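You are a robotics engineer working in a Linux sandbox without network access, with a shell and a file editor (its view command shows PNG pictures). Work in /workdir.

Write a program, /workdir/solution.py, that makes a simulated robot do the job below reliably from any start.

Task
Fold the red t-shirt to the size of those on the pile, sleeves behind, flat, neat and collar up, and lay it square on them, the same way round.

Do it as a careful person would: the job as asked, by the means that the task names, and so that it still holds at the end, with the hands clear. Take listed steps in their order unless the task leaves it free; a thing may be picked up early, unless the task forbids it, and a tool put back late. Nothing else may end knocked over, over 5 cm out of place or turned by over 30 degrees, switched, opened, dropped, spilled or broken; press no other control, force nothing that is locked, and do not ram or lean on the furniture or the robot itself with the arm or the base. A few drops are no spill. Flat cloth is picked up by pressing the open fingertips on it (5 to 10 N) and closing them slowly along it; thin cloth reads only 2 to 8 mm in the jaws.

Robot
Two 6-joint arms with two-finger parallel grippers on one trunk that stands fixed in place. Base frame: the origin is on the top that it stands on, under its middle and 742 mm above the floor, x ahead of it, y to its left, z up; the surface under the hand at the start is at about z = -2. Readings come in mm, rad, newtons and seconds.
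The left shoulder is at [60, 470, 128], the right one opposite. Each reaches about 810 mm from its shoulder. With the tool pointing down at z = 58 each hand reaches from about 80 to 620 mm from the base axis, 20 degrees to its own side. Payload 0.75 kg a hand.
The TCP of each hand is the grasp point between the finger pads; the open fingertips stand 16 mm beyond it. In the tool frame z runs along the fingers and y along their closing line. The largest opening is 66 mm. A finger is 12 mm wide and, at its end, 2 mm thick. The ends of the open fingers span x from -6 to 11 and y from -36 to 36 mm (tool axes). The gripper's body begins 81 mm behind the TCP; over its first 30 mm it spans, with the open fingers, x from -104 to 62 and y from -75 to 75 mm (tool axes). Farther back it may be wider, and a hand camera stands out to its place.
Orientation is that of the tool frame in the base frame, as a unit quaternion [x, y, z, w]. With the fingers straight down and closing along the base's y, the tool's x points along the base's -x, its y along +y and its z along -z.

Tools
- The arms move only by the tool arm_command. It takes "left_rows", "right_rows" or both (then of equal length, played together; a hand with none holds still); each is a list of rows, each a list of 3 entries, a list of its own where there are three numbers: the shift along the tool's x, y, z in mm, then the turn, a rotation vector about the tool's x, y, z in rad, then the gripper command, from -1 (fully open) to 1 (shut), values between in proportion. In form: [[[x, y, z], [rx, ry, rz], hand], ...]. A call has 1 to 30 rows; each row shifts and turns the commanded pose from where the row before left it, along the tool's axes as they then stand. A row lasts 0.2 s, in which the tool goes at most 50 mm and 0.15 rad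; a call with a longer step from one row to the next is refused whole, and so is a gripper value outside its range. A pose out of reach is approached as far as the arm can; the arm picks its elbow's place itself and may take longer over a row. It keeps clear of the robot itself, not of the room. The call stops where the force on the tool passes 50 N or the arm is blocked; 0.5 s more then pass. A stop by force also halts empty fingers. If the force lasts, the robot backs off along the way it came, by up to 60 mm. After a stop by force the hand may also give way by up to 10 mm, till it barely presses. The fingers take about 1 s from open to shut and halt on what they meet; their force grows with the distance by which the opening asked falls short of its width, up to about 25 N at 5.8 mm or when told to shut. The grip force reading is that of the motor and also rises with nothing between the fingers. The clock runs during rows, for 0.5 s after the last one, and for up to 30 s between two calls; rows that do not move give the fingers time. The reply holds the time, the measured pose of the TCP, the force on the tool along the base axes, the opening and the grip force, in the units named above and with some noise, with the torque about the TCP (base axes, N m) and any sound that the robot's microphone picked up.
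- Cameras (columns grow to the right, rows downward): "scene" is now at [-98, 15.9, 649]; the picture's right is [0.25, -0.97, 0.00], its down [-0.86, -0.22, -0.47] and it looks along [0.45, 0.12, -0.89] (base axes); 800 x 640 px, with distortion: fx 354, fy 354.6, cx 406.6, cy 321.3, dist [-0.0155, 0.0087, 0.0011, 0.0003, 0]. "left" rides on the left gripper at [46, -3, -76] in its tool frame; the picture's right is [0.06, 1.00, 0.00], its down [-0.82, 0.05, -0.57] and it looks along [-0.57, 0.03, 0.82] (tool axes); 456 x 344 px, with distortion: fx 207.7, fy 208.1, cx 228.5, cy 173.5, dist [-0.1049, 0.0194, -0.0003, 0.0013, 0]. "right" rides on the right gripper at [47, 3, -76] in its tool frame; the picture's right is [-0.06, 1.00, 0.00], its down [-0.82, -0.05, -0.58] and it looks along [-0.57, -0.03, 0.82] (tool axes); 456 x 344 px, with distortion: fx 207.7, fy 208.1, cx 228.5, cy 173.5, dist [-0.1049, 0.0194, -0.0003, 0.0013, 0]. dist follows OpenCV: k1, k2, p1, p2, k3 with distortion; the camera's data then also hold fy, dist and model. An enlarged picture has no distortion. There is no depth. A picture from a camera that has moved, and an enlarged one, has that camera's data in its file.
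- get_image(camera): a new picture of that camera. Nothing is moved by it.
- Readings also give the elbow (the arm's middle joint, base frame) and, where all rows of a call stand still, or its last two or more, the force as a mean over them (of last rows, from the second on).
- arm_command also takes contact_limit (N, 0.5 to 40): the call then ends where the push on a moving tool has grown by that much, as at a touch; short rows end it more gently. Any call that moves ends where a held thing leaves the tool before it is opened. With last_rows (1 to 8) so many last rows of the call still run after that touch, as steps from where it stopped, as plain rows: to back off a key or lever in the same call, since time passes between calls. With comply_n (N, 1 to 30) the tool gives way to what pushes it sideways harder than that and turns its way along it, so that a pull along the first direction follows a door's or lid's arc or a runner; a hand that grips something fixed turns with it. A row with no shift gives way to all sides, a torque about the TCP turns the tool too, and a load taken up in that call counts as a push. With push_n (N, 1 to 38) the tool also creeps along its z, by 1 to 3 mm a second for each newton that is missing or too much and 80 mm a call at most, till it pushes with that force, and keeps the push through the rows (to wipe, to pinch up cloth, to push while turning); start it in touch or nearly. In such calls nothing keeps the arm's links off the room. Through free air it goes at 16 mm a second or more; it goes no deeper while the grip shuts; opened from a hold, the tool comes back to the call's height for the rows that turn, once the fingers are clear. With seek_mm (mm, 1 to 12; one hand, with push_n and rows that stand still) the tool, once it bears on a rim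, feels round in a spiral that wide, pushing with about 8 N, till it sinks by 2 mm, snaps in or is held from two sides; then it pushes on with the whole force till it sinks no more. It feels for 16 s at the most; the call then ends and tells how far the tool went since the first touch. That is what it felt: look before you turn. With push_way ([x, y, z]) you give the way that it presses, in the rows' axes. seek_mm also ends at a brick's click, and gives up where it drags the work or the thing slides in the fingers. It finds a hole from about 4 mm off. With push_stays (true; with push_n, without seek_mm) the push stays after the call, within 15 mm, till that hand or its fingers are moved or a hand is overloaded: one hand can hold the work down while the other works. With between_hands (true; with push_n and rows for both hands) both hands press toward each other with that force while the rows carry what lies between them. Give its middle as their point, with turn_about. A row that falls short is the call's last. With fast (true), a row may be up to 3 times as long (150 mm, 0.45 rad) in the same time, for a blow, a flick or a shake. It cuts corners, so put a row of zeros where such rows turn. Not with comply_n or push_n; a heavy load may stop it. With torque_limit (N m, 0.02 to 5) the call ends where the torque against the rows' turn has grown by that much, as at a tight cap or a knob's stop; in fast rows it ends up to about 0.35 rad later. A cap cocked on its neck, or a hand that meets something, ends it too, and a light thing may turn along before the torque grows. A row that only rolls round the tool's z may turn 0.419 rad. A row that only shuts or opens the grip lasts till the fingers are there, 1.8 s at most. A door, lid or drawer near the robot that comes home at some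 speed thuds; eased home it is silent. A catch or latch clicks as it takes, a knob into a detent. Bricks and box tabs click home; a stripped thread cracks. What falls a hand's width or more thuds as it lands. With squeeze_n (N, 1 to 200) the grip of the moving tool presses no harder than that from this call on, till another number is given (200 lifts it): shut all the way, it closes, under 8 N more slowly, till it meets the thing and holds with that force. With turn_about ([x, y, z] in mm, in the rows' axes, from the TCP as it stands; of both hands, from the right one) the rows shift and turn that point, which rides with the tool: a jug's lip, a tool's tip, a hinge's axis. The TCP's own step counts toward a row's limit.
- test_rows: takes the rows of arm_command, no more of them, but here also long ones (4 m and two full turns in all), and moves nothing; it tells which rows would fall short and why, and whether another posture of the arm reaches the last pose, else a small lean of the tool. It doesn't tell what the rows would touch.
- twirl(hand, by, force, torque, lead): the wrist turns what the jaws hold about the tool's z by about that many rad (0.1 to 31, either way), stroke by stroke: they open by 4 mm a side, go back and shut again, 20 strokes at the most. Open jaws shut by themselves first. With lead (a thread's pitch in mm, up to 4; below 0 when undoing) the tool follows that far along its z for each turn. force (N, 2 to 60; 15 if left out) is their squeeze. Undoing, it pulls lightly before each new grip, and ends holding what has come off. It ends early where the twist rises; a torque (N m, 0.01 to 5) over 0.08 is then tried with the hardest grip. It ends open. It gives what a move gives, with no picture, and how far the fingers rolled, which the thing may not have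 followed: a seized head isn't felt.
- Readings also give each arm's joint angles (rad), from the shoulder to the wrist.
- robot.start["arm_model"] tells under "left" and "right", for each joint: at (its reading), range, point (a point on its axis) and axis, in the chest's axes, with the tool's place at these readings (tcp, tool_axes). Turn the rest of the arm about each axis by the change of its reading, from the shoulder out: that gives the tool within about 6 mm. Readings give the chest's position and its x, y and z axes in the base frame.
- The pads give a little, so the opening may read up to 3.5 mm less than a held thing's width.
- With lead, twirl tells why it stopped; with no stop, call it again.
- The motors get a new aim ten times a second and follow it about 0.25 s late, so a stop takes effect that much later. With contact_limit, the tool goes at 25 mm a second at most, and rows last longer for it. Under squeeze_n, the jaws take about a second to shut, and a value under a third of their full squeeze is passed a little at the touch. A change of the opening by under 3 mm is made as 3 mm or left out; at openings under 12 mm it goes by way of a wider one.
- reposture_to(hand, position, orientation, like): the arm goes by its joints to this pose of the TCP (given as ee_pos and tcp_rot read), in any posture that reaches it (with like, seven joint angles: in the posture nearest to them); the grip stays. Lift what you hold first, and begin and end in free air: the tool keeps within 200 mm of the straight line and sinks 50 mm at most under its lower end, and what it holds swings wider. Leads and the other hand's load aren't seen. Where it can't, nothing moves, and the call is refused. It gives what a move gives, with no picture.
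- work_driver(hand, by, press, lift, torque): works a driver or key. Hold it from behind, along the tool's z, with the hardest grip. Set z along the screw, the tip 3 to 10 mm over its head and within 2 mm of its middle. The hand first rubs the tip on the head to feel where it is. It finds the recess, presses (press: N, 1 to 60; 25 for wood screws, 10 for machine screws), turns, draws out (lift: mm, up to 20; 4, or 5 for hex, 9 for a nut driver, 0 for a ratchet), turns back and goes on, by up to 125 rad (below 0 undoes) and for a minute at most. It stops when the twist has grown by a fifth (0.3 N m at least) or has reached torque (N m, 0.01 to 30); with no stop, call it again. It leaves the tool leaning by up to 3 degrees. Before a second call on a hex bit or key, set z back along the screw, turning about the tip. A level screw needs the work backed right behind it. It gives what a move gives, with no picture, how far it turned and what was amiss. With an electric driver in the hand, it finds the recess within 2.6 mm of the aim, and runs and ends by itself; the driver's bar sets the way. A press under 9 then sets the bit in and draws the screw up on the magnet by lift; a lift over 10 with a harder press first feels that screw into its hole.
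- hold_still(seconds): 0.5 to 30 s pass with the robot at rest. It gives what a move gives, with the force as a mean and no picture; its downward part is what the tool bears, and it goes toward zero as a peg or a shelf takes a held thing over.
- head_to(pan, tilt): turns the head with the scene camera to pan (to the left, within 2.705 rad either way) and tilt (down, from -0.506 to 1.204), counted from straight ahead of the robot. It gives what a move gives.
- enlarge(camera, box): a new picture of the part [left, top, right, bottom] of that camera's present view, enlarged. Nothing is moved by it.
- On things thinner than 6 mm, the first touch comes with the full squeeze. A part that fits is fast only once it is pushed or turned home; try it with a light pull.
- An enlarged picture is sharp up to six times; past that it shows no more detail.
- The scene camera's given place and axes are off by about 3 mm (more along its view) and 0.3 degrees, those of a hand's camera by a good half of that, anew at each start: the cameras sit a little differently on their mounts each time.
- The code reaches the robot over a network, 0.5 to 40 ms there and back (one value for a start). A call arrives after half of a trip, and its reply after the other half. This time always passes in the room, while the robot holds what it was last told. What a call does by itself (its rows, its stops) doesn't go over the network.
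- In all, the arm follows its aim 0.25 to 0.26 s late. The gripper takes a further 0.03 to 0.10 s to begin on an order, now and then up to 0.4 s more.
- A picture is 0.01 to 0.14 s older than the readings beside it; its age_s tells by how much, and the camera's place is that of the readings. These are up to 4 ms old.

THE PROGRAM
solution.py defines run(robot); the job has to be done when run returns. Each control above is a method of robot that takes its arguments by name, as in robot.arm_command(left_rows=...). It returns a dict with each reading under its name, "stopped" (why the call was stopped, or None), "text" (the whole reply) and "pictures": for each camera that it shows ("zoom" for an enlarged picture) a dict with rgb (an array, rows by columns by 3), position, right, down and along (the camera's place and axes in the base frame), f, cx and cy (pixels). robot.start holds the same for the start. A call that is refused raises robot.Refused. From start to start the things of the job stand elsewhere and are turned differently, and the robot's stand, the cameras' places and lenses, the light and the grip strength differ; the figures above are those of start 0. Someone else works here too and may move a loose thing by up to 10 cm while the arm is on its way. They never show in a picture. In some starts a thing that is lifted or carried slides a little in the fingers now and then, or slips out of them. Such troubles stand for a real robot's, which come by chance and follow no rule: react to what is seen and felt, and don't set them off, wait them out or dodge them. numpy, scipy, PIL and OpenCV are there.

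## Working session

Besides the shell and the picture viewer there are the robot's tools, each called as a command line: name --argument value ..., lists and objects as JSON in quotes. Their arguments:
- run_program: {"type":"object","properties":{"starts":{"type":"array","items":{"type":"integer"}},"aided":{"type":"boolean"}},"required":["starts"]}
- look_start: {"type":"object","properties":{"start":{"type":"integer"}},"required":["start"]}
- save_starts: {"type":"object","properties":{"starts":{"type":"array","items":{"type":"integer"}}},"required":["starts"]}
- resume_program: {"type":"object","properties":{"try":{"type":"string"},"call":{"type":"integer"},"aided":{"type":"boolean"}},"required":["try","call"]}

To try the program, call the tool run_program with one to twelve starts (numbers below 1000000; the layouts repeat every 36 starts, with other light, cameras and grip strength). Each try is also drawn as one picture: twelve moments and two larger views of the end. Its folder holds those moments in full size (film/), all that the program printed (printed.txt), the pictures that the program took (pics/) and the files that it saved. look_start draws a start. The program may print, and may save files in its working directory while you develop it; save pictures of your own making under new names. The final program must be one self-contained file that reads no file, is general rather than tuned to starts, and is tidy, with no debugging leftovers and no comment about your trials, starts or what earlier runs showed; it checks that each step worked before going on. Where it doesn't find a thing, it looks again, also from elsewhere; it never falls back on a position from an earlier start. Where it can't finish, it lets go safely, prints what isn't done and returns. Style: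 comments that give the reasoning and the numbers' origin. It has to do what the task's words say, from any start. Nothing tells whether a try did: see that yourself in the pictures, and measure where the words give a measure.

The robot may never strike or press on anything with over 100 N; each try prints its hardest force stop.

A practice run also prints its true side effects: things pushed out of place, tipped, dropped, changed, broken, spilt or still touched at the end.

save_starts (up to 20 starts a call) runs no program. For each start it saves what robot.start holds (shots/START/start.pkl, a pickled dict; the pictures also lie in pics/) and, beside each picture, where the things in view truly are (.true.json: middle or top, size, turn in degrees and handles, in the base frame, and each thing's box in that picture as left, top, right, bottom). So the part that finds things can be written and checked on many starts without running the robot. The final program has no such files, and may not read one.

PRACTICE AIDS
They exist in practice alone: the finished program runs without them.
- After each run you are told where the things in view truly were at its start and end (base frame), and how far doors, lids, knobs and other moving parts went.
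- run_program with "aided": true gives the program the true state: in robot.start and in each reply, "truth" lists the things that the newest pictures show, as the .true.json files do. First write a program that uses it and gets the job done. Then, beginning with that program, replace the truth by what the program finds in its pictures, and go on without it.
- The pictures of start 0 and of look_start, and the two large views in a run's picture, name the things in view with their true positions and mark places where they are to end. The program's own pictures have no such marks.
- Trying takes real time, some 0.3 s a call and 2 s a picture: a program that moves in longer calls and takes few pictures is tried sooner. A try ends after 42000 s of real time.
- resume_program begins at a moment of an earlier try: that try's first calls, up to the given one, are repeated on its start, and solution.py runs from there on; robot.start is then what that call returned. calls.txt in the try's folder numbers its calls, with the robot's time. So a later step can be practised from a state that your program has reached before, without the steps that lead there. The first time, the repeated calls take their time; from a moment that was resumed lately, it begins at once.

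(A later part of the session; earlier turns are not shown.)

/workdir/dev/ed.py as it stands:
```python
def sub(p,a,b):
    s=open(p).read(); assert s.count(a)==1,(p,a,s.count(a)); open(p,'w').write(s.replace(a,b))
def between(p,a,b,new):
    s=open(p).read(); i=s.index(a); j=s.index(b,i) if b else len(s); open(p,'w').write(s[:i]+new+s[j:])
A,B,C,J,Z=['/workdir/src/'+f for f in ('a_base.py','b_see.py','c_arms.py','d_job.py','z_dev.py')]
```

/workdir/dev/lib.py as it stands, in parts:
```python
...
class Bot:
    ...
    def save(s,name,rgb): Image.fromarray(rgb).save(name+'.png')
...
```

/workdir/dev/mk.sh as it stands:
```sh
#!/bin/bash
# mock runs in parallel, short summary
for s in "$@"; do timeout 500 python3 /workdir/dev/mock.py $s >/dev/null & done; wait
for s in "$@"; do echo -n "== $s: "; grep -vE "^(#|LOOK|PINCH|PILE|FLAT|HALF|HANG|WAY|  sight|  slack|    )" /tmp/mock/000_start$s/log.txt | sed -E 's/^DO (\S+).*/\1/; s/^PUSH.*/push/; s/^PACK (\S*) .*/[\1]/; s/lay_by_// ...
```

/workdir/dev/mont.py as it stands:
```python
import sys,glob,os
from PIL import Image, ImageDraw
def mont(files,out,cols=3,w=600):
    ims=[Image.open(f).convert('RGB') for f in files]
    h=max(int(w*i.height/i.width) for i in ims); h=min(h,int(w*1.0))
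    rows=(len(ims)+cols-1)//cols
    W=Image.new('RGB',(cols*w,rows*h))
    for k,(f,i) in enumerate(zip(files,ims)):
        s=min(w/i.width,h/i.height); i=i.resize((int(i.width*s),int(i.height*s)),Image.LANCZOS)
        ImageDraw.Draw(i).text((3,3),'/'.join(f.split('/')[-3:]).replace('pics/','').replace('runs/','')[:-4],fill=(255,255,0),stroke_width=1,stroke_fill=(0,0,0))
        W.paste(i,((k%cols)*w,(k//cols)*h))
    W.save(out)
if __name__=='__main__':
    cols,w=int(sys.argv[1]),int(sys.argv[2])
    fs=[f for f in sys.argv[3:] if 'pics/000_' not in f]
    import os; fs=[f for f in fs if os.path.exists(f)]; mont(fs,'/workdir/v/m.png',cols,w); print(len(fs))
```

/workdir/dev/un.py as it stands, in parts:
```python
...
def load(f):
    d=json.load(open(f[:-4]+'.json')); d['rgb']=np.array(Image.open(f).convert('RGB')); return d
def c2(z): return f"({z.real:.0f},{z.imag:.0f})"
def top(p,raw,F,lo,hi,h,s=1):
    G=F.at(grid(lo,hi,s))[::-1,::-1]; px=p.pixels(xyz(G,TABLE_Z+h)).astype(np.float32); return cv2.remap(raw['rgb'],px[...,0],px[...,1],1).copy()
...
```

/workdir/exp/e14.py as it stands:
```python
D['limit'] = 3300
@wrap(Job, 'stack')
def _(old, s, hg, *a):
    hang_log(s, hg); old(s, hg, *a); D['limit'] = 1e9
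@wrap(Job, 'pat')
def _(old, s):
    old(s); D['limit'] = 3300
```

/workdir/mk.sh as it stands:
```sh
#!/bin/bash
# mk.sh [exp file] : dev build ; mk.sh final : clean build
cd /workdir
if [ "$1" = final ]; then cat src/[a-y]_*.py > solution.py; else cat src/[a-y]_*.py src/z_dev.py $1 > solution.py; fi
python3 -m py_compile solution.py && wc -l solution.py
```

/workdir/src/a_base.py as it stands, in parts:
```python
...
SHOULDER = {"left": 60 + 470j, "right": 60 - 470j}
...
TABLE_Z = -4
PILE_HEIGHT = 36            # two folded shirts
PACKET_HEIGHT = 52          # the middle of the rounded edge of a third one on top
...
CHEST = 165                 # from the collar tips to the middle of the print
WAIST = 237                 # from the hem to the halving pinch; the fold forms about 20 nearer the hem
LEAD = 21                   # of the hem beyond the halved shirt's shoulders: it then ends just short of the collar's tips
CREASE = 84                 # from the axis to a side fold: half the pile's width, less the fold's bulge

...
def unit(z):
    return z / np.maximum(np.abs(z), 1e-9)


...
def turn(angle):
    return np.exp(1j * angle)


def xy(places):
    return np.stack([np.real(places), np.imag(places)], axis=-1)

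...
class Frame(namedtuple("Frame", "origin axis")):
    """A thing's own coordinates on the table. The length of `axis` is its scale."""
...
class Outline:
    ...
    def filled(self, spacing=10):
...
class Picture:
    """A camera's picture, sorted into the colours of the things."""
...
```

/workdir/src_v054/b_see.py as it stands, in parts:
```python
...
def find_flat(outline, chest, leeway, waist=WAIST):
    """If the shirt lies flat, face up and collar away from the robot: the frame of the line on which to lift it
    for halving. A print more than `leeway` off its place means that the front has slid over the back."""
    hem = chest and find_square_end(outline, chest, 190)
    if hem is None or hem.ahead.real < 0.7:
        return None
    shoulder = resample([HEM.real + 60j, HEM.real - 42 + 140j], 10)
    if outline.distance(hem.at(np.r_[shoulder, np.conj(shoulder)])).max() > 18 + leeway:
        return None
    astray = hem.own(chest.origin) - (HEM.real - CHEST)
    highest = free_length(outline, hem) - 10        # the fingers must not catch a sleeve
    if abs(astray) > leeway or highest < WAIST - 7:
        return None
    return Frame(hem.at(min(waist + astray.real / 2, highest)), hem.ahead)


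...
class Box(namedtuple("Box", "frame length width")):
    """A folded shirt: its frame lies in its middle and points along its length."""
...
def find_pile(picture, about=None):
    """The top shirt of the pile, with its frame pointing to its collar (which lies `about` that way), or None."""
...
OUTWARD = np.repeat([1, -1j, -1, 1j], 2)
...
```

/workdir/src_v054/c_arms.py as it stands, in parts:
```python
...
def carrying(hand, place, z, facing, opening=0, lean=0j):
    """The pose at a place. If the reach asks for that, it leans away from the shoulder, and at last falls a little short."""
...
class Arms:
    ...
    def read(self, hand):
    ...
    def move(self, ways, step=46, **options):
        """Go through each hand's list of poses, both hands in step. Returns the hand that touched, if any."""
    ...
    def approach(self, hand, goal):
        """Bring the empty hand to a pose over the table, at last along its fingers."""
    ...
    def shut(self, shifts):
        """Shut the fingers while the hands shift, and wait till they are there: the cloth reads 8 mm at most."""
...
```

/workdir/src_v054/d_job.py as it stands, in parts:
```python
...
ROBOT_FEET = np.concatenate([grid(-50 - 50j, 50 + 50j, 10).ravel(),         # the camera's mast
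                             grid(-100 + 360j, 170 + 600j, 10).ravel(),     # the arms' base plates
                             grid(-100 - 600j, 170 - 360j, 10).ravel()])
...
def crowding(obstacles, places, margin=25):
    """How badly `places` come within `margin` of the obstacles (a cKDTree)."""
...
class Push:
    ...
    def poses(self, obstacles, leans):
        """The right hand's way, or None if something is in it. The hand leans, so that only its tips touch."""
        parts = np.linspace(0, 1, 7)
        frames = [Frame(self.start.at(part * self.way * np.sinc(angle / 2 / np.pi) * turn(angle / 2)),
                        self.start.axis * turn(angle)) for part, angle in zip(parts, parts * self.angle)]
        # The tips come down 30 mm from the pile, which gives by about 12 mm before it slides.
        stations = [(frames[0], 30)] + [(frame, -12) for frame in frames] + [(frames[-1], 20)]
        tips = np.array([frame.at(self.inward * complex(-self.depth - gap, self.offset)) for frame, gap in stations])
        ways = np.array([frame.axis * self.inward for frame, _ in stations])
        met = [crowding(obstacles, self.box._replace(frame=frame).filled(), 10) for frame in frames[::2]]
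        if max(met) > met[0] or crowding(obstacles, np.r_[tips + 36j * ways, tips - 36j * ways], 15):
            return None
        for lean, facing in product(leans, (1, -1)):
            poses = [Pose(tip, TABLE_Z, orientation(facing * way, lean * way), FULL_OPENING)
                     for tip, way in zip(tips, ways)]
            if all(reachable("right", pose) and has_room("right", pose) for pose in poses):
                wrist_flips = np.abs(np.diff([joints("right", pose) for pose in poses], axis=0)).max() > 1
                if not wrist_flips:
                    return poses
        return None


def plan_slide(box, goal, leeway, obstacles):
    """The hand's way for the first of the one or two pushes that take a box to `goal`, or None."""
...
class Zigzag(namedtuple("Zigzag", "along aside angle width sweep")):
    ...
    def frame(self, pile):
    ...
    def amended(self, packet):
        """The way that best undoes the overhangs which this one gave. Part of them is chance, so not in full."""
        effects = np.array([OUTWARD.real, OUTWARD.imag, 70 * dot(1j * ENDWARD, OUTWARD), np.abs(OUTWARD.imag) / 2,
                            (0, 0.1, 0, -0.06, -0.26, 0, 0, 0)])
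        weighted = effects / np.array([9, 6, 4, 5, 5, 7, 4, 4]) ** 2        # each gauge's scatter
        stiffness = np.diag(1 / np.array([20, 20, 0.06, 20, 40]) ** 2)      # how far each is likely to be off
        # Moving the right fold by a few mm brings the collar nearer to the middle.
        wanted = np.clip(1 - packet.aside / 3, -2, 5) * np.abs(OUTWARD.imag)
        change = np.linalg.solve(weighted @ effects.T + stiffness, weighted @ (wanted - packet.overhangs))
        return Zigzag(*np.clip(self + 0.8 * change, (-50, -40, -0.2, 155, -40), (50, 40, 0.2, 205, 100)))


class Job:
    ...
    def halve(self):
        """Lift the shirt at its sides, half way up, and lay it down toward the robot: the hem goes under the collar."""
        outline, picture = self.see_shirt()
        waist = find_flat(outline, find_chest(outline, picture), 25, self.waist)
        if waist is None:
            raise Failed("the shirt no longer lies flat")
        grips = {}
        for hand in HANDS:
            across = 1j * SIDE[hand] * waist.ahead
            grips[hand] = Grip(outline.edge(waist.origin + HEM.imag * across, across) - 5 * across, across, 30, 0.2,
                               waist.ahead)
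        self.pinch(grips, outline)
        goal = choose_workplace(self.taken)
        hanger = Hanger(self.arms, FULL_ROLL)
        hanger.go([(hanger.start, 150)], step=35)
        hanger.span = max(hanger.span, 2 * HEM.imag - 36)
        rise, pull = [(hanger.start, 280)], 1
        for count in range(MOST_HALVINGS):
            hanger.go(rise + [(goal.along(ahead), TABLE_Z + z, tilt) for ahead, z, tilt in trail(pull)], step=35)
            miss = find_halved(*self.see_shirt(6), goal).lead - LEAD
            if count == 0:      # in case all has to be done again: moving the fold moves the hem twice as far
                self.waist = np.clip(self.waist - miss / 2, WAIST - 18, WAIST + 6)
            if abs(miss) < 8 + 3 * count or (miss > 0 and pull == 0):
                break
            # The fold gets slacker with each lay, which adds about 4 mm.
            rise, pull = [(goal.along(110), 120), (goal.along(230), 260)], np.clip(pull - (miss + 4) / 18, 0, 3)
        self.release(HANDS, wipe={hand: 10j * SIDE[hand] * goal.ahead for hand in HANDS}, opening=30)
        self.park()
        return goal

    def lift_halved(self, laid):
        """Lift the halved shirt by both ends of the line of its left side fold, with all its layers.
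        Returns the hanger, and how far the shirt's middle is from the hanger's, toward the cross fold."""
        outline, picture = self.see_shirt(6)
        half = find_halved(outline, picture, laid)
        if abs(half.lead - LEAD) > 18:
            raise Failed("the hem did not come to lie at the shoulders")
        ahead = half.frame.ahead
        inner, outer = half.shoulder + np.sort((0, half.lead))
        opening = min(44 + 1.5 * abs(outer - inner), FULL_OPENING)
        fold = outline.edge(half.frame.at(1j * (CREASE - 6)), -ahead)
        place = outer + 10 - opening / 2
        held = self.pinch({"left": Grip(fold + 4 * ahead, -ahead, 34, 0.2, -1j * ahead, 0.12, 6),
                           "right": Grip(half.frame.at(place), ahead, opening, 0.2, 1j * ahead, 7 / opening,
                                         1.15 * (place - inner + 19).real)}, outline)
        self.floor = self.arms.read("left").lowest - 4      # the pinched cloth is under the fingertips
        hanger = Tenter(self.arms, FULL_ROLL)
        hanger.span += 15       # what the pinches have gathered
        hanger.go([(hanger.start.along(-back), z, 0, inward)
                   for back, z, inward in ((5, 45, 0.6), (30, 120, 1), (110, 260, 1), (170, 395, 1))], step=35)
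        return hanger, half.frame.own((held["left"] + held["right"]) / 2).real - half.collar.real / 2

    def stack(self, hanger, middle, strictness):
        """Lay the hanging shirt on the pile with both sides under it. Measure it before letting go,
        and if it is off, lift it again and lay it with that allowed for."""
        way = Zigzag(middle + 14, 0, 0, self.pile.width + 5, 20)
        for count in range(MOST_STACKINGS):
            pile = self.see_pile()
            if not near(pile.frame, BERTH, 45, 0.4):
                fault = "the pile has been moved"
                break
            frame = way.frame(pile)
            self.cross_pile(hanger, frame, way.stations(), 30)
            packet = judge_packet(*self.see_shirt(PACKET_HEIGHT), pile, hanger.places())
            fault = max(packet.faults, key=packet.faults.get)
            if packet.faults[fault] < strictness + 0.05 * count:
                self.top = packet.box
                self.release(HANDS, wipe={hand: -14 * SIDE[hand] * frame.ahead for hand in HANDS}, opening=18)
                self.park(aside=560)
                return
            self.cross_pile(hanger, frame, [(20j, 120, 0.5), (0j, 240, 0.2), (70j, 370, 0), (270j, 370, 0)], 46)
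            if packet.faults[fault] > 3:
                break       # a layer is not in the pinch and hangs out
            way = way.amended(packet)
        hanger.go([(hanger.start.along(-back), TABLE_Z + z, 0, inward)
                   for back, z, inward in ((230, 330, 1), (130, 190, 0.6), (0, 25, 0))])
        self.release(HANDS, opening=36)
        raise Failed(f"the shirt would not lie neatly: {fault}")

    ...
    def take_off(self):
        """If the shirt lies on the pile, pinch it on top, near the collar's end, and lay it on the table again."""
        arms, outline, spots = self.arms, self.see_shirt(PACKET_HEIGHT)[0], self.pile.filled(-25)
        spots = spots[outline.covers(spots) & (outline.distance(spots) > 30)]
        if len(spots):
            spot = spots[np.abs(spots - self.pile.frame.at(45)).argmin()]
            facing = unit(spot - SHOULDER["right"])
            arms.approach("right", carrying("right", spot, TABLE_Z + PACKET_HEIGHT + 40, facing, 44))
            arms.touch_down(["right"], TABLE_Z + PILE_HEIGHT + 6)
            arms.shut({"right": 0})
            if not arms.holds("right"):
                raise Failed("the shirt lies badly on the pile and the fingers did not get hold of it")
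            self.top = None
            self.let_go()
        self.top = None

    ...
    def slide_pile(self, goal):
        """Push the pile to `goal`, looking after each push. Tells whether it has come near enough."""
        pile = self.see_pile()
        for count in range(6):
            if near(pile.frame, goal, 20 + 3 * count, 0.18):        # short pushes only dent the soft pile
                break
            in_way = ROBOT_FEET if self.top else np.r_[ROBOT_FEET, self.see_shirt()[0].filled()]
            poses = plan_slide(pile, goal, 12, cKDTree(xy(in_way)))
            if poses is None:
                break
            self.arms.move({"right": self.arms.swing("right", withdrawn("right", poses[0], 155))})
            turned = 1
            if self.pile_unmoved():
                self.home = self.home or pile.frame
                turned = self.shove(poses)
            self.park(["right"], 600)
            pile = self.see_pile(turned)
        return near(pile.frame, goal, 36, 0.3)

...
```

View /workdir/v/m.png

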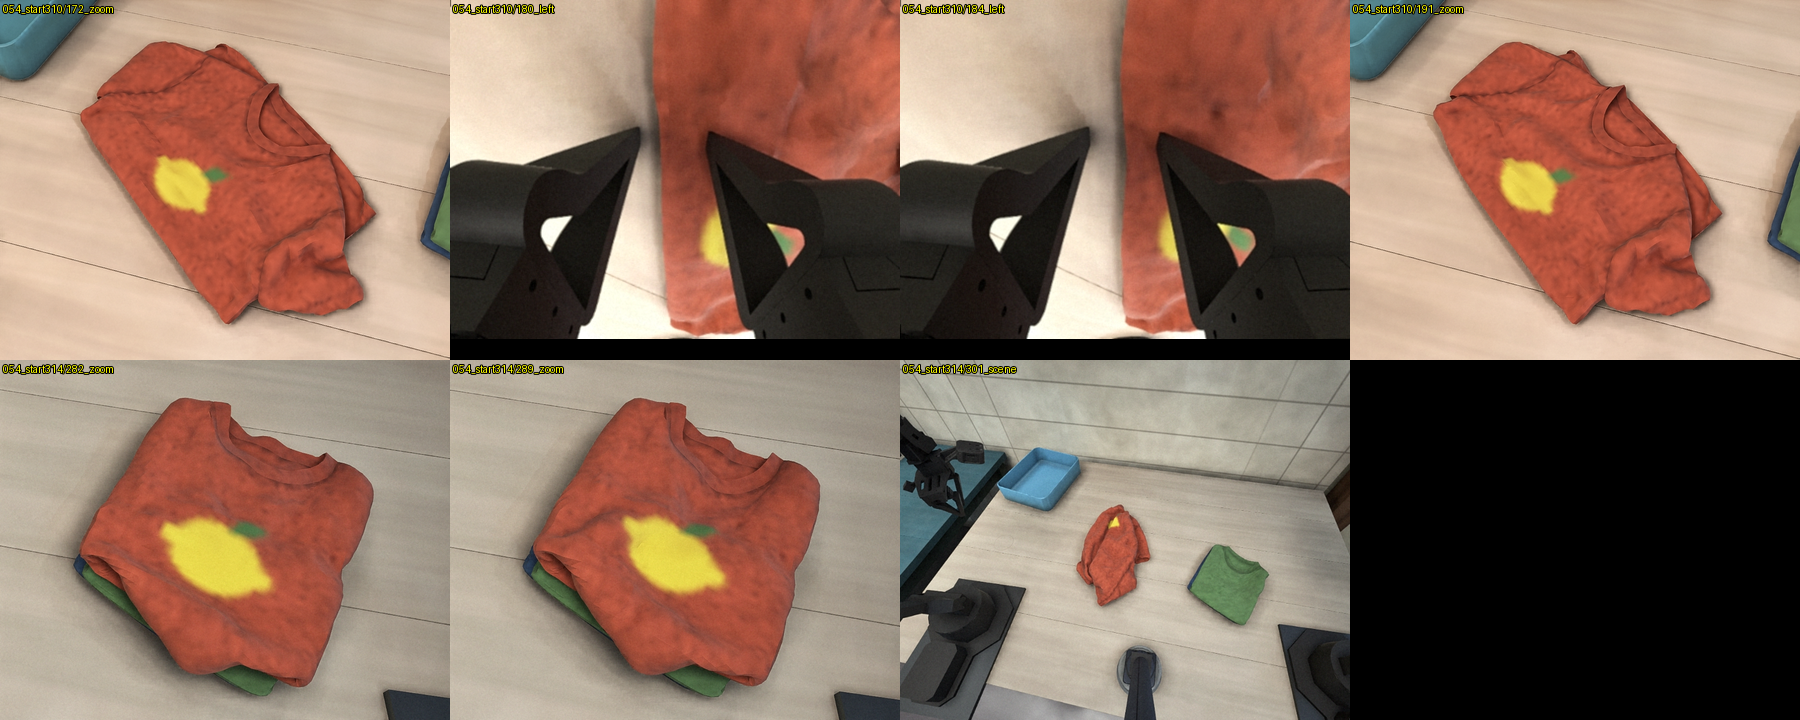

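```bash
cd /workdir && grep -h -A9 "DO take_off" runs/053_start11[67]/log.txt | grep "^#" | cut -c1-150; cat > /tmp/c.py <<'EOF'
import glob
exec(''.join(open(f).read() for f in sorted(glob.glob('/workdir/src/[a-y]_*.py'))))
box=Box(Frame(276-247j,turn(np.radians(-27))),208,184); h=Frame(160-266j,turn(np.radians(-18))); T=cKDTree(xy(ROBOT_FEET))
print('crowd start',crowding(T,box.filled(),10),'home',crowding(T,box._replace(frame=h).filled(),10),'free plan',bool(plan_slide(box,h,12,cKDTree([[2e3,0]]))))
EOF
python3 /tmp/c.py; cat > /tmp/d.py <<'EOF'
__name__='x'
exec(open('dev/un.py').read())
for s in (311,306,307):
    f=sorted(glob.glob(f'runs/054_start{s}/pics/00[1-9]_scene.png'))[0]; raw=load(f); p=Picture(raw); im=top(p,raw,Frame(0j,1),-100-620j,400+100j,2)
    cv2.rectangle(im,(100+360,400-170),(100+600,500),(0,0,255),1); cv2.rectangle(im,(50,350),(150,450),(0,0,255),1); Image.fromarray(im).save(f'/tmp/w{s}.png')
EOF
python3 /tmp/d.py; python3 dev/mont.py 3 600 /tmp/w3*.png
```

```text
#167 [2629 231.3] take_off/approach n14 | r [ 318 -255   93] F[1 2 2] o43.7  
#168 [2706 235.2] take_off/touch_down n14 | r [ 319 -254   24] F[1 0 3] o43.7 stopped in row 14 (right hand): touch 
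#169 [2775 237.6] take_off/shut n2 | r [ 318 -253   24] F[0 0 2] o1.9  
#170 [2799 239.1] let_go/release n5 | l [245 597 306] F[-2 -1 -5] o35.6  
#171 [2842 241.2] let_go/park n8 | l [251 471 231] F[3 1 3] o35.6  
#172 [2933 247.7] take_off/let_go n29 | r [499 117  23] F[ -7 -11  -1] o1.9  
#173 [2955 249.7] let_go/release n5 | r [468  75  68] F[ 7  9 -1] o35.6  
#174 [2962 253.8] let_go/park n17 | r [ 251 -469  230] F[4 0 1] o35.6  
#201 [2744 275.0] take_off/approach n14 | r [ 314 -251   92] F[0 0 2] o44.3  
#202 [2794 278.6] take_off/touch_down n14 | r [ 316 -250   25] F[-1  0  2] o44.3 stopped in row 14 (right hand): touch 
#203 [2877 281.5] take_off/shut n2 | r [ 316 -250   25] F[1 0 1] o2.7  
#204 [2909 283.0] let_go/release n5 | l [247 597 305] F[-3 -1 -4] o36.1  
#205 [2951 285.1] let_go/park n8 | l [250 470 229] F[2 1 3] o36.1  
#206 [3042 291.6] take_off/let_go n29 | r [501 119  25] F[ -8 -10   1] o2.7  
#207 [3073 294.0] let_go/release n5 | r [470  74  70] F[6 9 0] o35.7  
#208 [3081 298.0] let_go/park n17 | r [ 251 -470  229] F[4 1 1] o35.7  
crowd start 0.0 home 1.6501988307313207 free plan True
3
```

View /workdir/v/m.png

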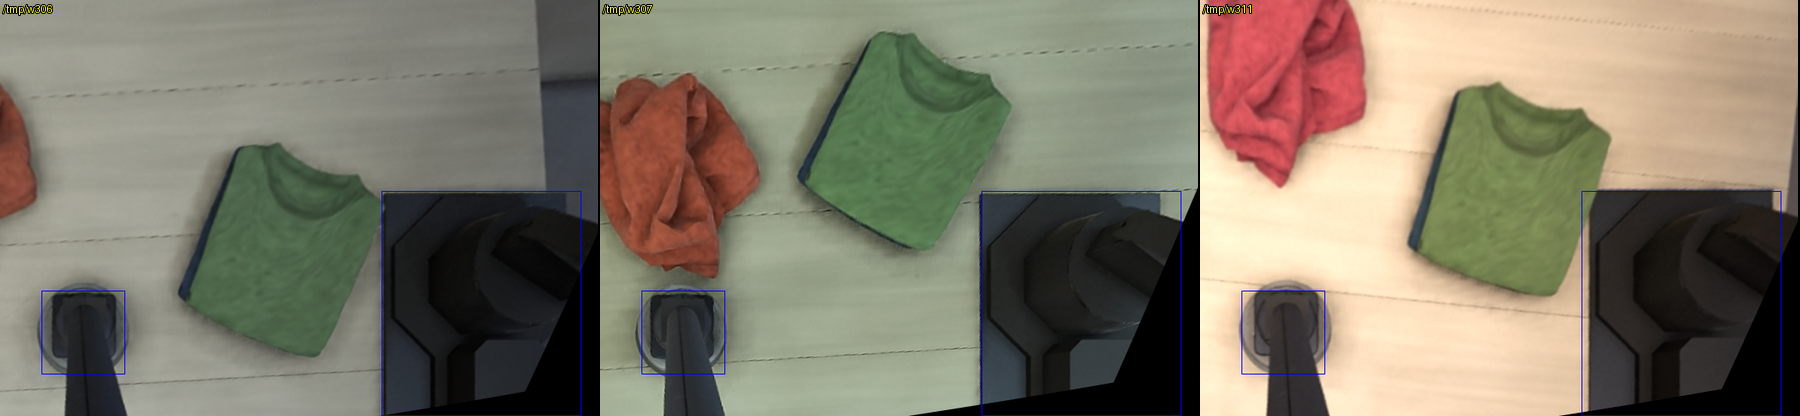

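```bash
cd /workdir && python3 - <<'EOF'
exec(open('dev/ed.py').read())
sub(A,"WAIST = 237 ","WAIST = 235 ")
sub(B,"highest < WAIST - 7","highest < WAIST - 5")
sub(J,"WAIST - 18, WAIST + 6)","WAIST - 16, WAIST + 8)")
sub(J,"if abs(half.lead - LEAD) > 18:","if not -18 < half.lead - LEAD < 15:")
sub(A,"CREASE = 84 ","CREASE = 81 ")
sub(J,'''        # Moving the right fold by a few mm brings the collar nearer to the middle.
        wanted = np.clip(1 - packet.aside / 3, -2, 5) * np.abs(OUTWARD.imag)''','''        # The sides are never quite straight, so they are aimed a little inside the pile's.
        # Moving the right fold by a few mm also brings the collar nearer to the middle.
        wanted = np.clip(-3 - packet.aside / 3, -5, 2) * np.abs(OUTWARD.imag)''')
sub(J,"self.pile.width + 5, 20)","self.pile.width, 20)")
sub(J,"(-50, -40, -0.2, 155, -40)","(-50, -40, -0.2, 150, -40)")
sub(J,"self.box._replace(frame=frame).filled(), 10)","self.box._replace(frame=frame).filled(-6), 10)")
sub(J,'''            poses = plan_slide(pile, goal, 12, cKDTree(xy(in_way)))
''','''            plans = (plan_slide(pile, goal, leeway, cKDTree(xy(in_way))) for leeway in (12, 20, 30))
            poses = next(filter(None, plans), None)
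''')
between(J,'''            facing = unit(spot - SHOULDER["right"])''','''            arms.shut({"right": 0})''','''            above = carrying("right", spot, TABLE_Z + PACKET_HEIGHT + 40, unit(spot - SHOULDER["right"]), 44)
            arms.approach("right", above)
            # The pile is so soft that the fingers have to sink below its top to press with a few newtons.
            arms.move({"right": [above._replace(z=self.floor + PILE_HEIGHT - 8)]}, step=12)
''')
EOF
cat > /tmp/e.py <<'EOF'
__name__='x'
exec(open('dev/un.py').read())
for d in sorted(glob.glob('runs/054_*')):
    last=None; out=[]
    for f in sorted(glob.glob(d+'/pics/???_scene.png'))[1:60]:
        p=Picture(load(f)); b=find_pile(p)
        if b and b.length>200 and b.width>165 and (last is None or abs(b.frame.origin-last)>9): last=b.frame.origin; out.append(f[-13:-10]+c2(last))
    print(d[-3:],*out)
EOF
python3 /tmp/e.py; python3 dev/t_slide.py 20 | tr '|' '\n' | grep -E "X|311|s\)"
```

```text
304 004(265,-213) 017(296,-287) 030(289,-230)
305 005(339,-430) 024(283,-237)
306 004(91,-232) 016(255,-245) 028(303,-257) 041(262,-235)
307 005(217,-259) 017(321,-288) 030(263,-237)
308 005(326,-411) 088(382,-326) 100(273,-230)
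309 004(244,-207) 016(269,-210)
310 005(260,-248) 017(329,-221) 031(274,-208) 203(260,-249) 214(265,-237)
311 005(160,-265) 017(318,-273) 031(276,-246)
312 005(383,-370) 018(266,-240)
313 004(267,-295) 016(272,-241)
314 005(309,-344) 017(321,-283) 029(264,-235)
315 005(360,-317) 075(265,-234)
311 True
```

```bash
cd /workdir && grep -h -E "^(Trying again|Attempt|While|A push)" runs/04[3-9]_*/log.txt runs/05*/log.txt runs/054*/printed.txt | cut -c1-90 | sort | uniq -c | sort -rn | head -20; ./mk.sh "exp/common.py exp/e14.py" && bash dev/mk.sh 201 203; ./mk.sh final
```

```text
     11 Attempt 1 failed: the hem did not come to lie at the shoulders.
      3 Attempt 1 failed: the shirt would not lie neatly: its length is wrong.
      3 Attempt 1 failed: the shirt would not lie neatly: it lies askew.
      2 Attempt 1 failed: stopped in row 15 (right hand): the force on the tool passed its limit a
      2 Attempt 1 failed: forced.
      1 Trying again: the fingers did not get hold of the cloth.
      1 Trying again: the cloth slipped out of the fingers.
      1 Trying again: stopped in row 5 (right hand): the force on the tool changed by as much as w
      1 Attempt 5 failed: the shirt would not lie neatly: its length is wrong.
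      1 Attempt 4 failed: the shirt would not lie neatly: its length is wrong.
      1 Attempt 3 failed: the shirt would not lie neatly: its length is wrong.
      1 Attempt 3 failed: the fingers did not find the table.
      1 Attempt 2 failed: the shirt would not lie neatly: its length is wrong.
      1 Attempt 2 failed: the shirt is on the pile, but something sticks out.
      1 Attempt 1 failed: stopped in row 16 (right hand): the force on the tool passed its limit a
      1 Attempt 1 failed: right hand out of reach, approached as far as the arm can: row 6 (row 6:
      1 Attempt 1 failed: a move was stopped in row 8 (left hand): the force on the tool passed it
1733 solution.py
== 201: push corners hem halve [] MOCK no room left [214. -97.  54.] MOCK no room left [214. -97.  77.] MOCK no room left [214. -97. 101.] pat [free] return_pile push [free] The red t-shirt lies folded on the pile. 
== 203: push corners hem halve [] MOCK no room left [ 214. -126.   54.] MOCK no room left [ 214. -126.   70.] MOCK no room left [ 214. -126.   85.] MOCK no room left [ 214. -126.  101.] pat [free] return_pile push [free] The red t-shirt lies folded on the pile. 
1566 solution.py
```

run_program --starts '[316,317,318,319,320,321,322,323,324,325,326,347]'

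```text
start 316: the program ran to its end; ended at 449 s after 346 calls; force stops 0; side effects: none; picture: runs/058_start316/film.png
truly, at the start (base frame, mm): red t-shirt middle [273.0, 72.0, 18.0], its own corners (two of the hem, then the upper outer ends) [[285.0, 87.0, -7.0], [219.0, 74.0, -6.0], [178.0, 65.0, -2.0], [365.0, 109.0, -7.0]], the middle of its top edge [165.0, 110.0, -6.0], 24% lying open; folded green t-shirt middle [384.0, -338.0, 22.0]; folded blue t-shirt middle [390.0, -332.0, 2.0]; blue washing tub middle [519.0, 518.0, 27.0], turned -10.0 degrees
truly, at the end (base frame, mm): red t-shirt middle [360.0, -340.0, 42.0], its own corners (two of the hem, then the upper outer ends) [[466.0, -310.0, 32.0], [454.0, -335.0, 34.0], [380.0, -293.0, 27.0], [375.0, -331.0, 41.0]], the middle of its top edge [461.0, -346.0, 47.0], 26% lying open; blue washing tub middle [519.0, 518.0, 27.0], turned -10.0 degrees; folded green t-shirt middle [375.0, -337.0, 19.0]; folded blue t-shirt middle [380.0, -332.0, 1.0]
Attempt 1 failed: the shirt would not lie neatly: something sticks out.
The red t-shirt lies folded on the pile.

start 317: the program ran to its end; ended at 221 s after 165 calls; force stops 0; side effects: none; picture: runs/058_start317/film.png
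truly, at the start (base frame, mm): red t-shirt middle [295.0, 83.0, 20.0], its own corners (two of the hem, then the upper outer ends) [[297.0, 102.0, -4.0], [249.0, 57.0, -4.0], [218.0, 27.0, 0.0], [353.0, 164.0, -5.0]], the middle of its top edge [183.0, 58.0, -4.0], 24% lying open; folded green t-shirt middle [167.0, -230.0, 24.0]; folded blue t-shirt middle [170.0, -222.0, 4.0]; blue washing tub middle [441.0, 589.0, 29.0], turned -4.0 degrees
truly, at the end (base frame, mm): red t-shirt middle [154.0, -223.0, 45.0], its own corners (two of the hem, then the upper outer ends) [[236.0, -169.0, 36.0], [239.0, -193.0, 37.0], [164.0, -156.0, 33.0], [198.0, -245.0, 48.0]], the middle of its top edge [256.0, -189.0, 44.0], 26% lying open; blue washing tub middle [441.0, 589.0, 29.0], turned -4.0 degrees
The red t-shirt lies folded on the pile.

start 318: the program ran to its end; ended at 288 s after 208 calls; force stops 0; side effects: none; picture: runs/058_start318/film.png
truly, at the start (base frame, mm): red t-shirt middle [335.0, -59.0, 19.0], its own corners (two of the hem, then the upper outer ends) [[340.0, -41.0, -6.0], [286.0, -79.0, -6.0], [252.0, -104.0, -2.0], [404.0, 12.0, -6.0]], the middle of its top edge [221.0, -68.0, -6.0], 24% lying open; folded green t-shirt middle [294.0, -336.0, 23.0]; folded blue t-shirt middle [298.0, -328.0, 3.0]
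truly, at the end (base frame, mm): red t-shirt middle [290.0, -325.0, 43.0], its own corners (two of the hem, then the upper outer ends) [[371.0, -275.0, 42.0], [411.0, -333.0, 32.0], [310.0, -284.0, 28.0], [320.0, -291.0, 43.0]], the middle of its top edge [384.0, -304.0, 41.0], 26% lying open; folded green t-shirt middle [294.0, -339.0, 21.0]; folded blue t-shirt middle [297.0, -334.0, 2.0]; blue washing tub middle [536.0, 451.0, 28.0], turned -7.0 degrees
The red t-shirt lies folded on the pile.

start 319: the program ran to its end; ended at 355 s after 276 calls; force stops 0; side effects: none; picture: runs/058_start319/film.png
truly, at the start (base frame, mm): red t-shirt middle [393.0, -137.0, 20.0], its own corners (two of the hem, then the upper outer ends) [[398.0, -118.0, -4.0], [344.0, -158.0, -4.0], [311.0, -184.0, 0.0], [459.0, -63.0, -4.0]], the middle of its top edge [279.0, -149.0, -4.0], 24% lying open; folded green t-shirt middle [344.0, -530.0, 24.0]; folded blue t-shirt middle [352.0, -527.0, 5.0]
truly, at the end (base frame, mm): red t-shirt middle [338.0, -529.0, 44.0], its own corners (two of the hem, then the upper outer ends) [[454.0, -525.0, 42.0], [431.0, -593.0, 37.0], [388.0, -496.0, 31.0], [353.0, -580.0, 44.0]], the middle of its top edge [404.0, -566.0, 69.0], 27% lying open; folded green t-shirt middle [347.0, -535.0, 22.0]; folded blue t-shirt middle [353.0, -532.0, 4.0]
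Trying again: a move was stopped in row 9 (left hand): the held thing left the tool; the commanded pose is now the measured one.
Trying again: the fingers did not get hold of the cloth.
The red t-shirt lies folded on the pile.

start 320: the program ran to its end; ended at 226 s after 170 calls; force stops 0; side effects: none; picture: runs/058_start320/film.png
truly, at the start (base frame, mm): red t-shirt middle [359.0, 110.0, 22.0], its own corners (two of the hem, then the upper outer ends) [[364.0, 128.0, -2.0], [309.0, 89.0, -2.0], [276.0, 64.0, 2.0], [426.0, 182.0, -3.0]], the middle of its top edge [244.0, 99.0, -2.0], 24% lying open; folded green t-shirt middle [272.0, -286.0, 26.0]; folded blue t-shirt middle [276.0, -278.0, 6.0]; blue washing tub middle [633.0, 493.0, 32.0], turned -17.0 degrees
truly, at the end (base frame, mm): red t-shirt middle [266.0, -283.0, 48.0], its own corners (two of the hem, then the upper outer ends) [[358.0, -225.0, 38.0], [367.0, -250.0, 39.0], [256.0, -232.0, 36.0], [306.0, -254.0, 52.0]], the middle of its top edge [364.0, -270.0, 48.0], 25% lying open; folded green t-shirt middle [272.0, -285.0, 25.0]; folded blue t-shirt middle [275.0, -279.0, 6.0]; blue washing tub middle [633.0, 493.0, 32.0], turned -17.0 degrees
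The red t-shirt lies folded on the pile.

start 321: the program ran to its end; ended at 255 s after 199 calls; force stops 0; side effects: none; picture: runs/058_start321/film.png
truly, at the start (base frame, mm): red t-shirt middle [358.0, -104.0, 25.0], its own corners (two of the hem, then the upper outer ends) [[367.0, -87.0, 0.0], [306.0, -115.0, 1.0], [268.0, -133.0, 5.0], [439.0, -46.0, 0.0]], the middle of its top edge [244.0, -92.0, 1.0], 24% lying open; folded green t-shirt middle [424.0, -422.0, 29.0]; folded blue t-shirt middle [429.0, -415.0, 9.0]
truly, at the end (base frame, mm): red t-shirt middle [419.0, -422.0, 47.0], its own corners (two of the hem, then the upper outer ends) [[519.0, -342.0, 39.0], [501.0, -399.0, 40.0], [417.0, -378.0, 34.0], [469.0, -432.0, 52.0]], the middle of its top edge [515.0, -393.0, 47.0], 27% lying open; folded green t-shirt middle [426.0, -420.0, 26.0]; folded blue t-shirt middle [430.0, -414.0, 8.0]; blue washing tub middle [558.0, 392.0, 34.0], turned -6.0 degrees
The red t-shirt lies folded on the pile.

start 322: the program ran to its end; ended at 628 s after 525 calls; force stops 0; side effects: none; picture: runs/058_start322/film.png
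truly, at the start (base frame, mm): red t-shirt middle [377.0, 25.0, 23.0], its own corners (two of the hem, then the upper outer ends) [[385.0, 43.0, -2.0], [325.0, 14.0, -2.0], [287.0, -5.0, 2.0], [457.0, 85.0, -2.0]], the middle of its top edge [263.0, 35.0, -2.0], 24% lying open; folded green t-shirt middle [212.0, -276.0, 27.0]; folded blue t-shirt middle [220.0, -273.0, 7.0]
truly, at the end (base frame, mm): red t-shirt middle [227.0, -274.0, 45.0], its own corners (two of the hem, then the upper outer ends) [[358.0, -251.0, 23.0], [323.0, -312.0, 40.0], [206.0, -250.0, 35.0], [270.0, -335.0, 44.0]], the middle of its top edge [290.0, -348.0, 56.0], 27% lying open; folded green t-shirt middle [231.0, -279.0, 24.0]; folded blue t-shirt middle [237.0, -277.0, 6.0]; blue washing tub middle [627.0, 521.0, 32.0], turned -13.0 degrees
Attempt 1 failed: the shirt would not lie neatly: its collar does not show.
The red t-shirt lies folded on the pile.

start 323: the program ran to its end; ended at 249 s after 187 calls; force stops 0; side effects: none; picture: runs/058_start323/film.png
truly, at the start (base frame, mm): red t-shirt middle [216.0, 45.0, 18.0], its own corners (two of the hem, then the upper outer ends) [[227.0, 61.0, -6.0], [162.0, 43.0, -6.0], [122.0, 32.0, -2.0], [304.0, 89.0, -7.0]], the middle of its top edge [105.0, 76.0, -6.0], 24% lying open; folded green t-shirt middle [312.0, -356.0, 22.0]; folded blue t-shirt middle [313.0, -348.0, 2.0]; blue washing tub middle [425.0, 482.0, 27.0], turned -4.0 degrees
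truly, at the end (base frame, mm): red t-shirt middle [280.0, -370.0, 44.0], its own corners (two of the hem, then the upper outer ends) [[360.0, -307.0, 34.0], [311.0, -328.0, 36.0], [276.0, -329.0, 29.0], [325.0, -355.0, 41.0]], the middle of its top edge [365.0, -308.0, 38.0], 25% lying open; blue washing tub middle [425.0, 482.0, 27.0], turned -4.0 degrees; folded green t-shirt middle [298.0, -366.0, 20.0]; folded blue t-shirt middle [301.0, -359.0, 2.0]
The red t-shirt lies folded on the pile.

start 324: the program ran to its end; ended at 639 s after 507 calls; force stops 0; side effects: none; picture: runs/058_start324/film.png
truly, at the start (base frame, mm): red t-shirt middle [378.0, 158.0, 24.0], its own corners (two of the hem, then the upper outer ends) [[377.0, 177.0, -1.0], [336.0, 125.0, -1.0], [310.0, 92.0, 3.0], [423.0, 246.0, -1.0]], the middle of its top edge [270.0, 118.0, -1.0], 24% lying open; folded green t-shirt middle [299.0, -169.0, 28.0]; folded blue t-shirt middle [304.0, -161.0, 8.0]; blue washing tub middle [559.0, 587.0, 33.0], turned -7.0 degrees
truly, at the end (base frame, mm): red t-shirt middle [307.0, -178.0, 47.0], its own corners (two of the hem, then the upper outer ends) [[399.0, -141.0, 44.0], [394.0, -149.0, 36.0], [322.0, -127.0, 32.0], [353.0, -169.0, 45.0]], the middle of its top edge [403.0, -172.0, 48.0], 25% lying open; blue washing tub middle [559.0, 587.0, 33.0], turned -7.0 degrees
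Attempt 1 failed: the shirt is on the pile, but it lies askew.
Trying again: the fingers did not get hold of the cloth.
The red t-shirt lies folded on the pile.

start 325: the program ran to its end; ended at 506 s after 403 calls; force stops 0; side effects: none; picture: runs/058_start325/film.png
truly, at the start (base frame, mm): red t-shirt middle [306.0, 163.0, 20.0], its own corners (two of the hem, then the upper outer ends) [[304.0, 181.0, -5.0], [267.0, 126.0, -5.0], [244.0, 90.0, -1.0], [343.0, 254.0, -5.0]], the middle of its top edge [203.0, 112.0, -5.0], 24% lying open; folded green t-shirt middle [168.0, -260.0, 24.0]; folded blue t-shirt middle [176.0, -256.0, 4.0]
truly, at the end (base frame, mm): red t-shirt middle [152.0, -254.0, 44.0], its own corners (two of the hem, then the upper outer ends) [[252.0, -260.0, 36.0], [211.0, -271.0, 46.0], [200.0, -197.0, 34.0], [177.0, -247.0, 47.0]], the middle of its top edge [259.0, -279.0, 40.0], 26% lying open; blue washing tub middle [537.0, 610.0, 29.0], turned -9.0 degrees; folded green t-shirt middle [161.0, -258.0, 21.0]; folded blue t-shirt middle [166.0, -254.0, 3.0]
Attempt 1 failed: the shirt would not lie neatly: its length is wrong.
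The red t-shirt lies folded on the pile.

start 326: the program ran to its end; ended at 816 s after 669 calls; force stops 0; side effects: none; picture: runs/058_start326/film.png
truly, at the start (base frame, mm): red t-shirt middle [217.0, 54.0, 24.0], its own corners (two of the hem, then the upper outer ends) [[228.0, 69.0, 0.0], [164.0, 54.0, 0.0], [123.0, 44.0, 4.0], [307.0, 94.0, 0.0]], the middle of its top edge [107.0, 88.0, 0.0], 23% lying open; blue washing tub middle [531.0, 521.0, 34.0], turned -17.0 degrees; folded green t-shirt middle [182.0, -225.0, 28.0]; folded blue t-shirt middle [190.0, -222.0, 9.0]
truly, at the end (base frame, mm): red t-shirt middle [174.0, -201.0, 49.0], its own corners (two of the hem, then the upper outer ends) [[284.0, -246.0, 43.0], [228.0, -253.0, 49.0], [215.0, -146.0, 39.0], [186.0, -215.0, 57.0]], the middle of its top edge [257.0, -261.0, 54.0], 27% lying open; blue washing tub middle [532.0, 523.0, 34.0], turned -17.0 degrees
Attempt 1 failed: the hem did not come to lie at the shoulders.
Attempt 2 failed: the shirt would not lie neatly: its length is wrong.
Attempt 3 failed: the shirt would not lie neatly: something sticks out.
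The red t-shirt lies folded on the pile.

start 347: the program ran to its end; ended at 219 s after 161 calls; force stops 0; side effects: none; picture: runs/058_start347/film.png
truly, at the start (base frame, mm): red t-shirt middle [313.0, 13.0, 23.0], its own corners (two of the hem, then the upper outer ends) [[323.0, 29.0, -2.0], [259.0, 9.0, -2.0], [219.0, -5.0, 2.0], [400.0, 60.0, -2.0]], the middle of its top edge [201.0, 39.0, -2.0], 24% lying open; folded green t-shirt middle [160.0, -261.0, 27.0]; folded blue t-shirt middle [168.0, -257.0, 7.0]
truly, at the end (base frame, mm): red t-shirt middle [149.0, -271.0, 49.0], its own corners (two of the hem, then the upper outer ends) [[256.0, -290.0, 40.0], [240.0, -297.0, 39.0], [135.0, -223.0, 31.0], [180.0, -278.0, 48.0]], the middle of its top edge [243.0, -319.0, 53.0], 25% lying open; folded green t-shirt middle [154.0, -271.0, 25.0]; folded blue t-shirt middle [159.0, -268.0, 6.0]
The red t-shirt lies folded on the pile.
```

```bash
cd /workdir; cp solution.py sol_058.py; cp -r src src_v058; python3 dev/un.py runs/058_start* > /tmp/un058.txt; grep -v " pile " /tmp/un058.txt | awk '/free/{if(f++%1==0)l=$0; if(!p)print; p=1; next} {if(p&&l)print l; p=0; l=""; print} END{print l}'; python3 dev/mont.py 6 300 $(for s in 316 317 318 319 320 321 322 323 324 325 326 347; do ls /tmp/un/${s}_*free.png | tail -1; done)
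```

```text
== 316
115 half (213,-1) lead 19
142 held 199x173 col -7 [-18, -19, -3, -3, 31, 14, 2, -5] E123 A67 J167
157 held 215x178 col -6 [3, 6, -1, 1, 0, -1, 0, -1] J103 S63
171 held 221x179 col -13 [3, 9, 0, 3, 6, 2, 1, -1] L58 J101 S70
185 held 218x178 col -11 [2, 8, -4, -1, 2, 3, 2, -1] J121 S66
199 held 219x183 col -7 [1, 9, 3, 1, 1, 4, 1, -3] J113 S69
213 held 223x179 col -9 [3, 14, -2, -2, 4, 5, 2, -3] L74 E56 J120 S74
227 held 222x181 col -12 [-2, 10, -2, -1, 5, 8, 1, -4] L73 J110 S76
239 half (215,6) lead 15
243 half (215,6) lead 15
317 half (204,-7) lead 34
342 held 216x174 col 11 [-5, -9, 3, -4, 4, 2, -2, -7] 
351 free 208x186 col 0 [-8, -3, 11, 5, 4, -6, -6, -7] 
373 free 209x186 col 2 [-8, -3, 11, 5, 5, -6, -7, -8] J63
== 317
116 half (213,-8) lead 14
140 held 220x179 col 11 [5, 8, 8, -4, 8, 5, -5, -8] L63
155 held 225x173 col -1 [4, 7, -3, -9, 8, 2, -6, -6] L62
165 free 226x179 col 3 [13, 12, -3, -6, 5, 0, -7, -5] L73
188 free 223x179 col 3 [4, 13, -2, -6, 3, -5, -7, -6] L62
== 318
175 half (212,5) lead 27
201 held 212x175 col -5 [-1, 8, -4, -15, 0, 4, 14, 1] E60
210 free 214x185 col 12 [13, 5, -6, -15, -5, -5, 17, 9] E68
232 free 216x188 col 13 [4, 7, -3, -13, -4, -4, 16, 12] E64
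== 319

3Traceback (most recent call last):
  File "/workdir/dev/un.py", line 35, in <module>
    for kind,n,raw,p,r in walk(d):
                          ~~~~^^^
  File "/workdir/dev/un.py", line 22, in walk
    if abs(o.points.mean()-pile.frame.origin)<80:
                           ^^^^^^^^^^
AttributeError: 'NoneType' object has no attribute 'frame'
ls: cannot access '/tmp/un/319_*free.png': No such file or directory
ls: cannot access '/tmp/un/320_*free.png': No such file or directory
ls: cannot access '/tmp/un/321_*free.png': No such file or directory
ls: cannot access '/tmp/un/322_*free.png': No such file or directory
ls: cannot access '/tmp/un/323_*free.png': No such file or directory
ls: cannot access '/tmp/un/324_*free.png': No such file or directory
ls: cannot access '/tmp/un/325_*free.png': No such file or directory
ls: cannot access '/tmp/un/326_*free.png': No such file or directory
ls: cannot access '/tmp/un/347_*free.png': No such file or directory
```

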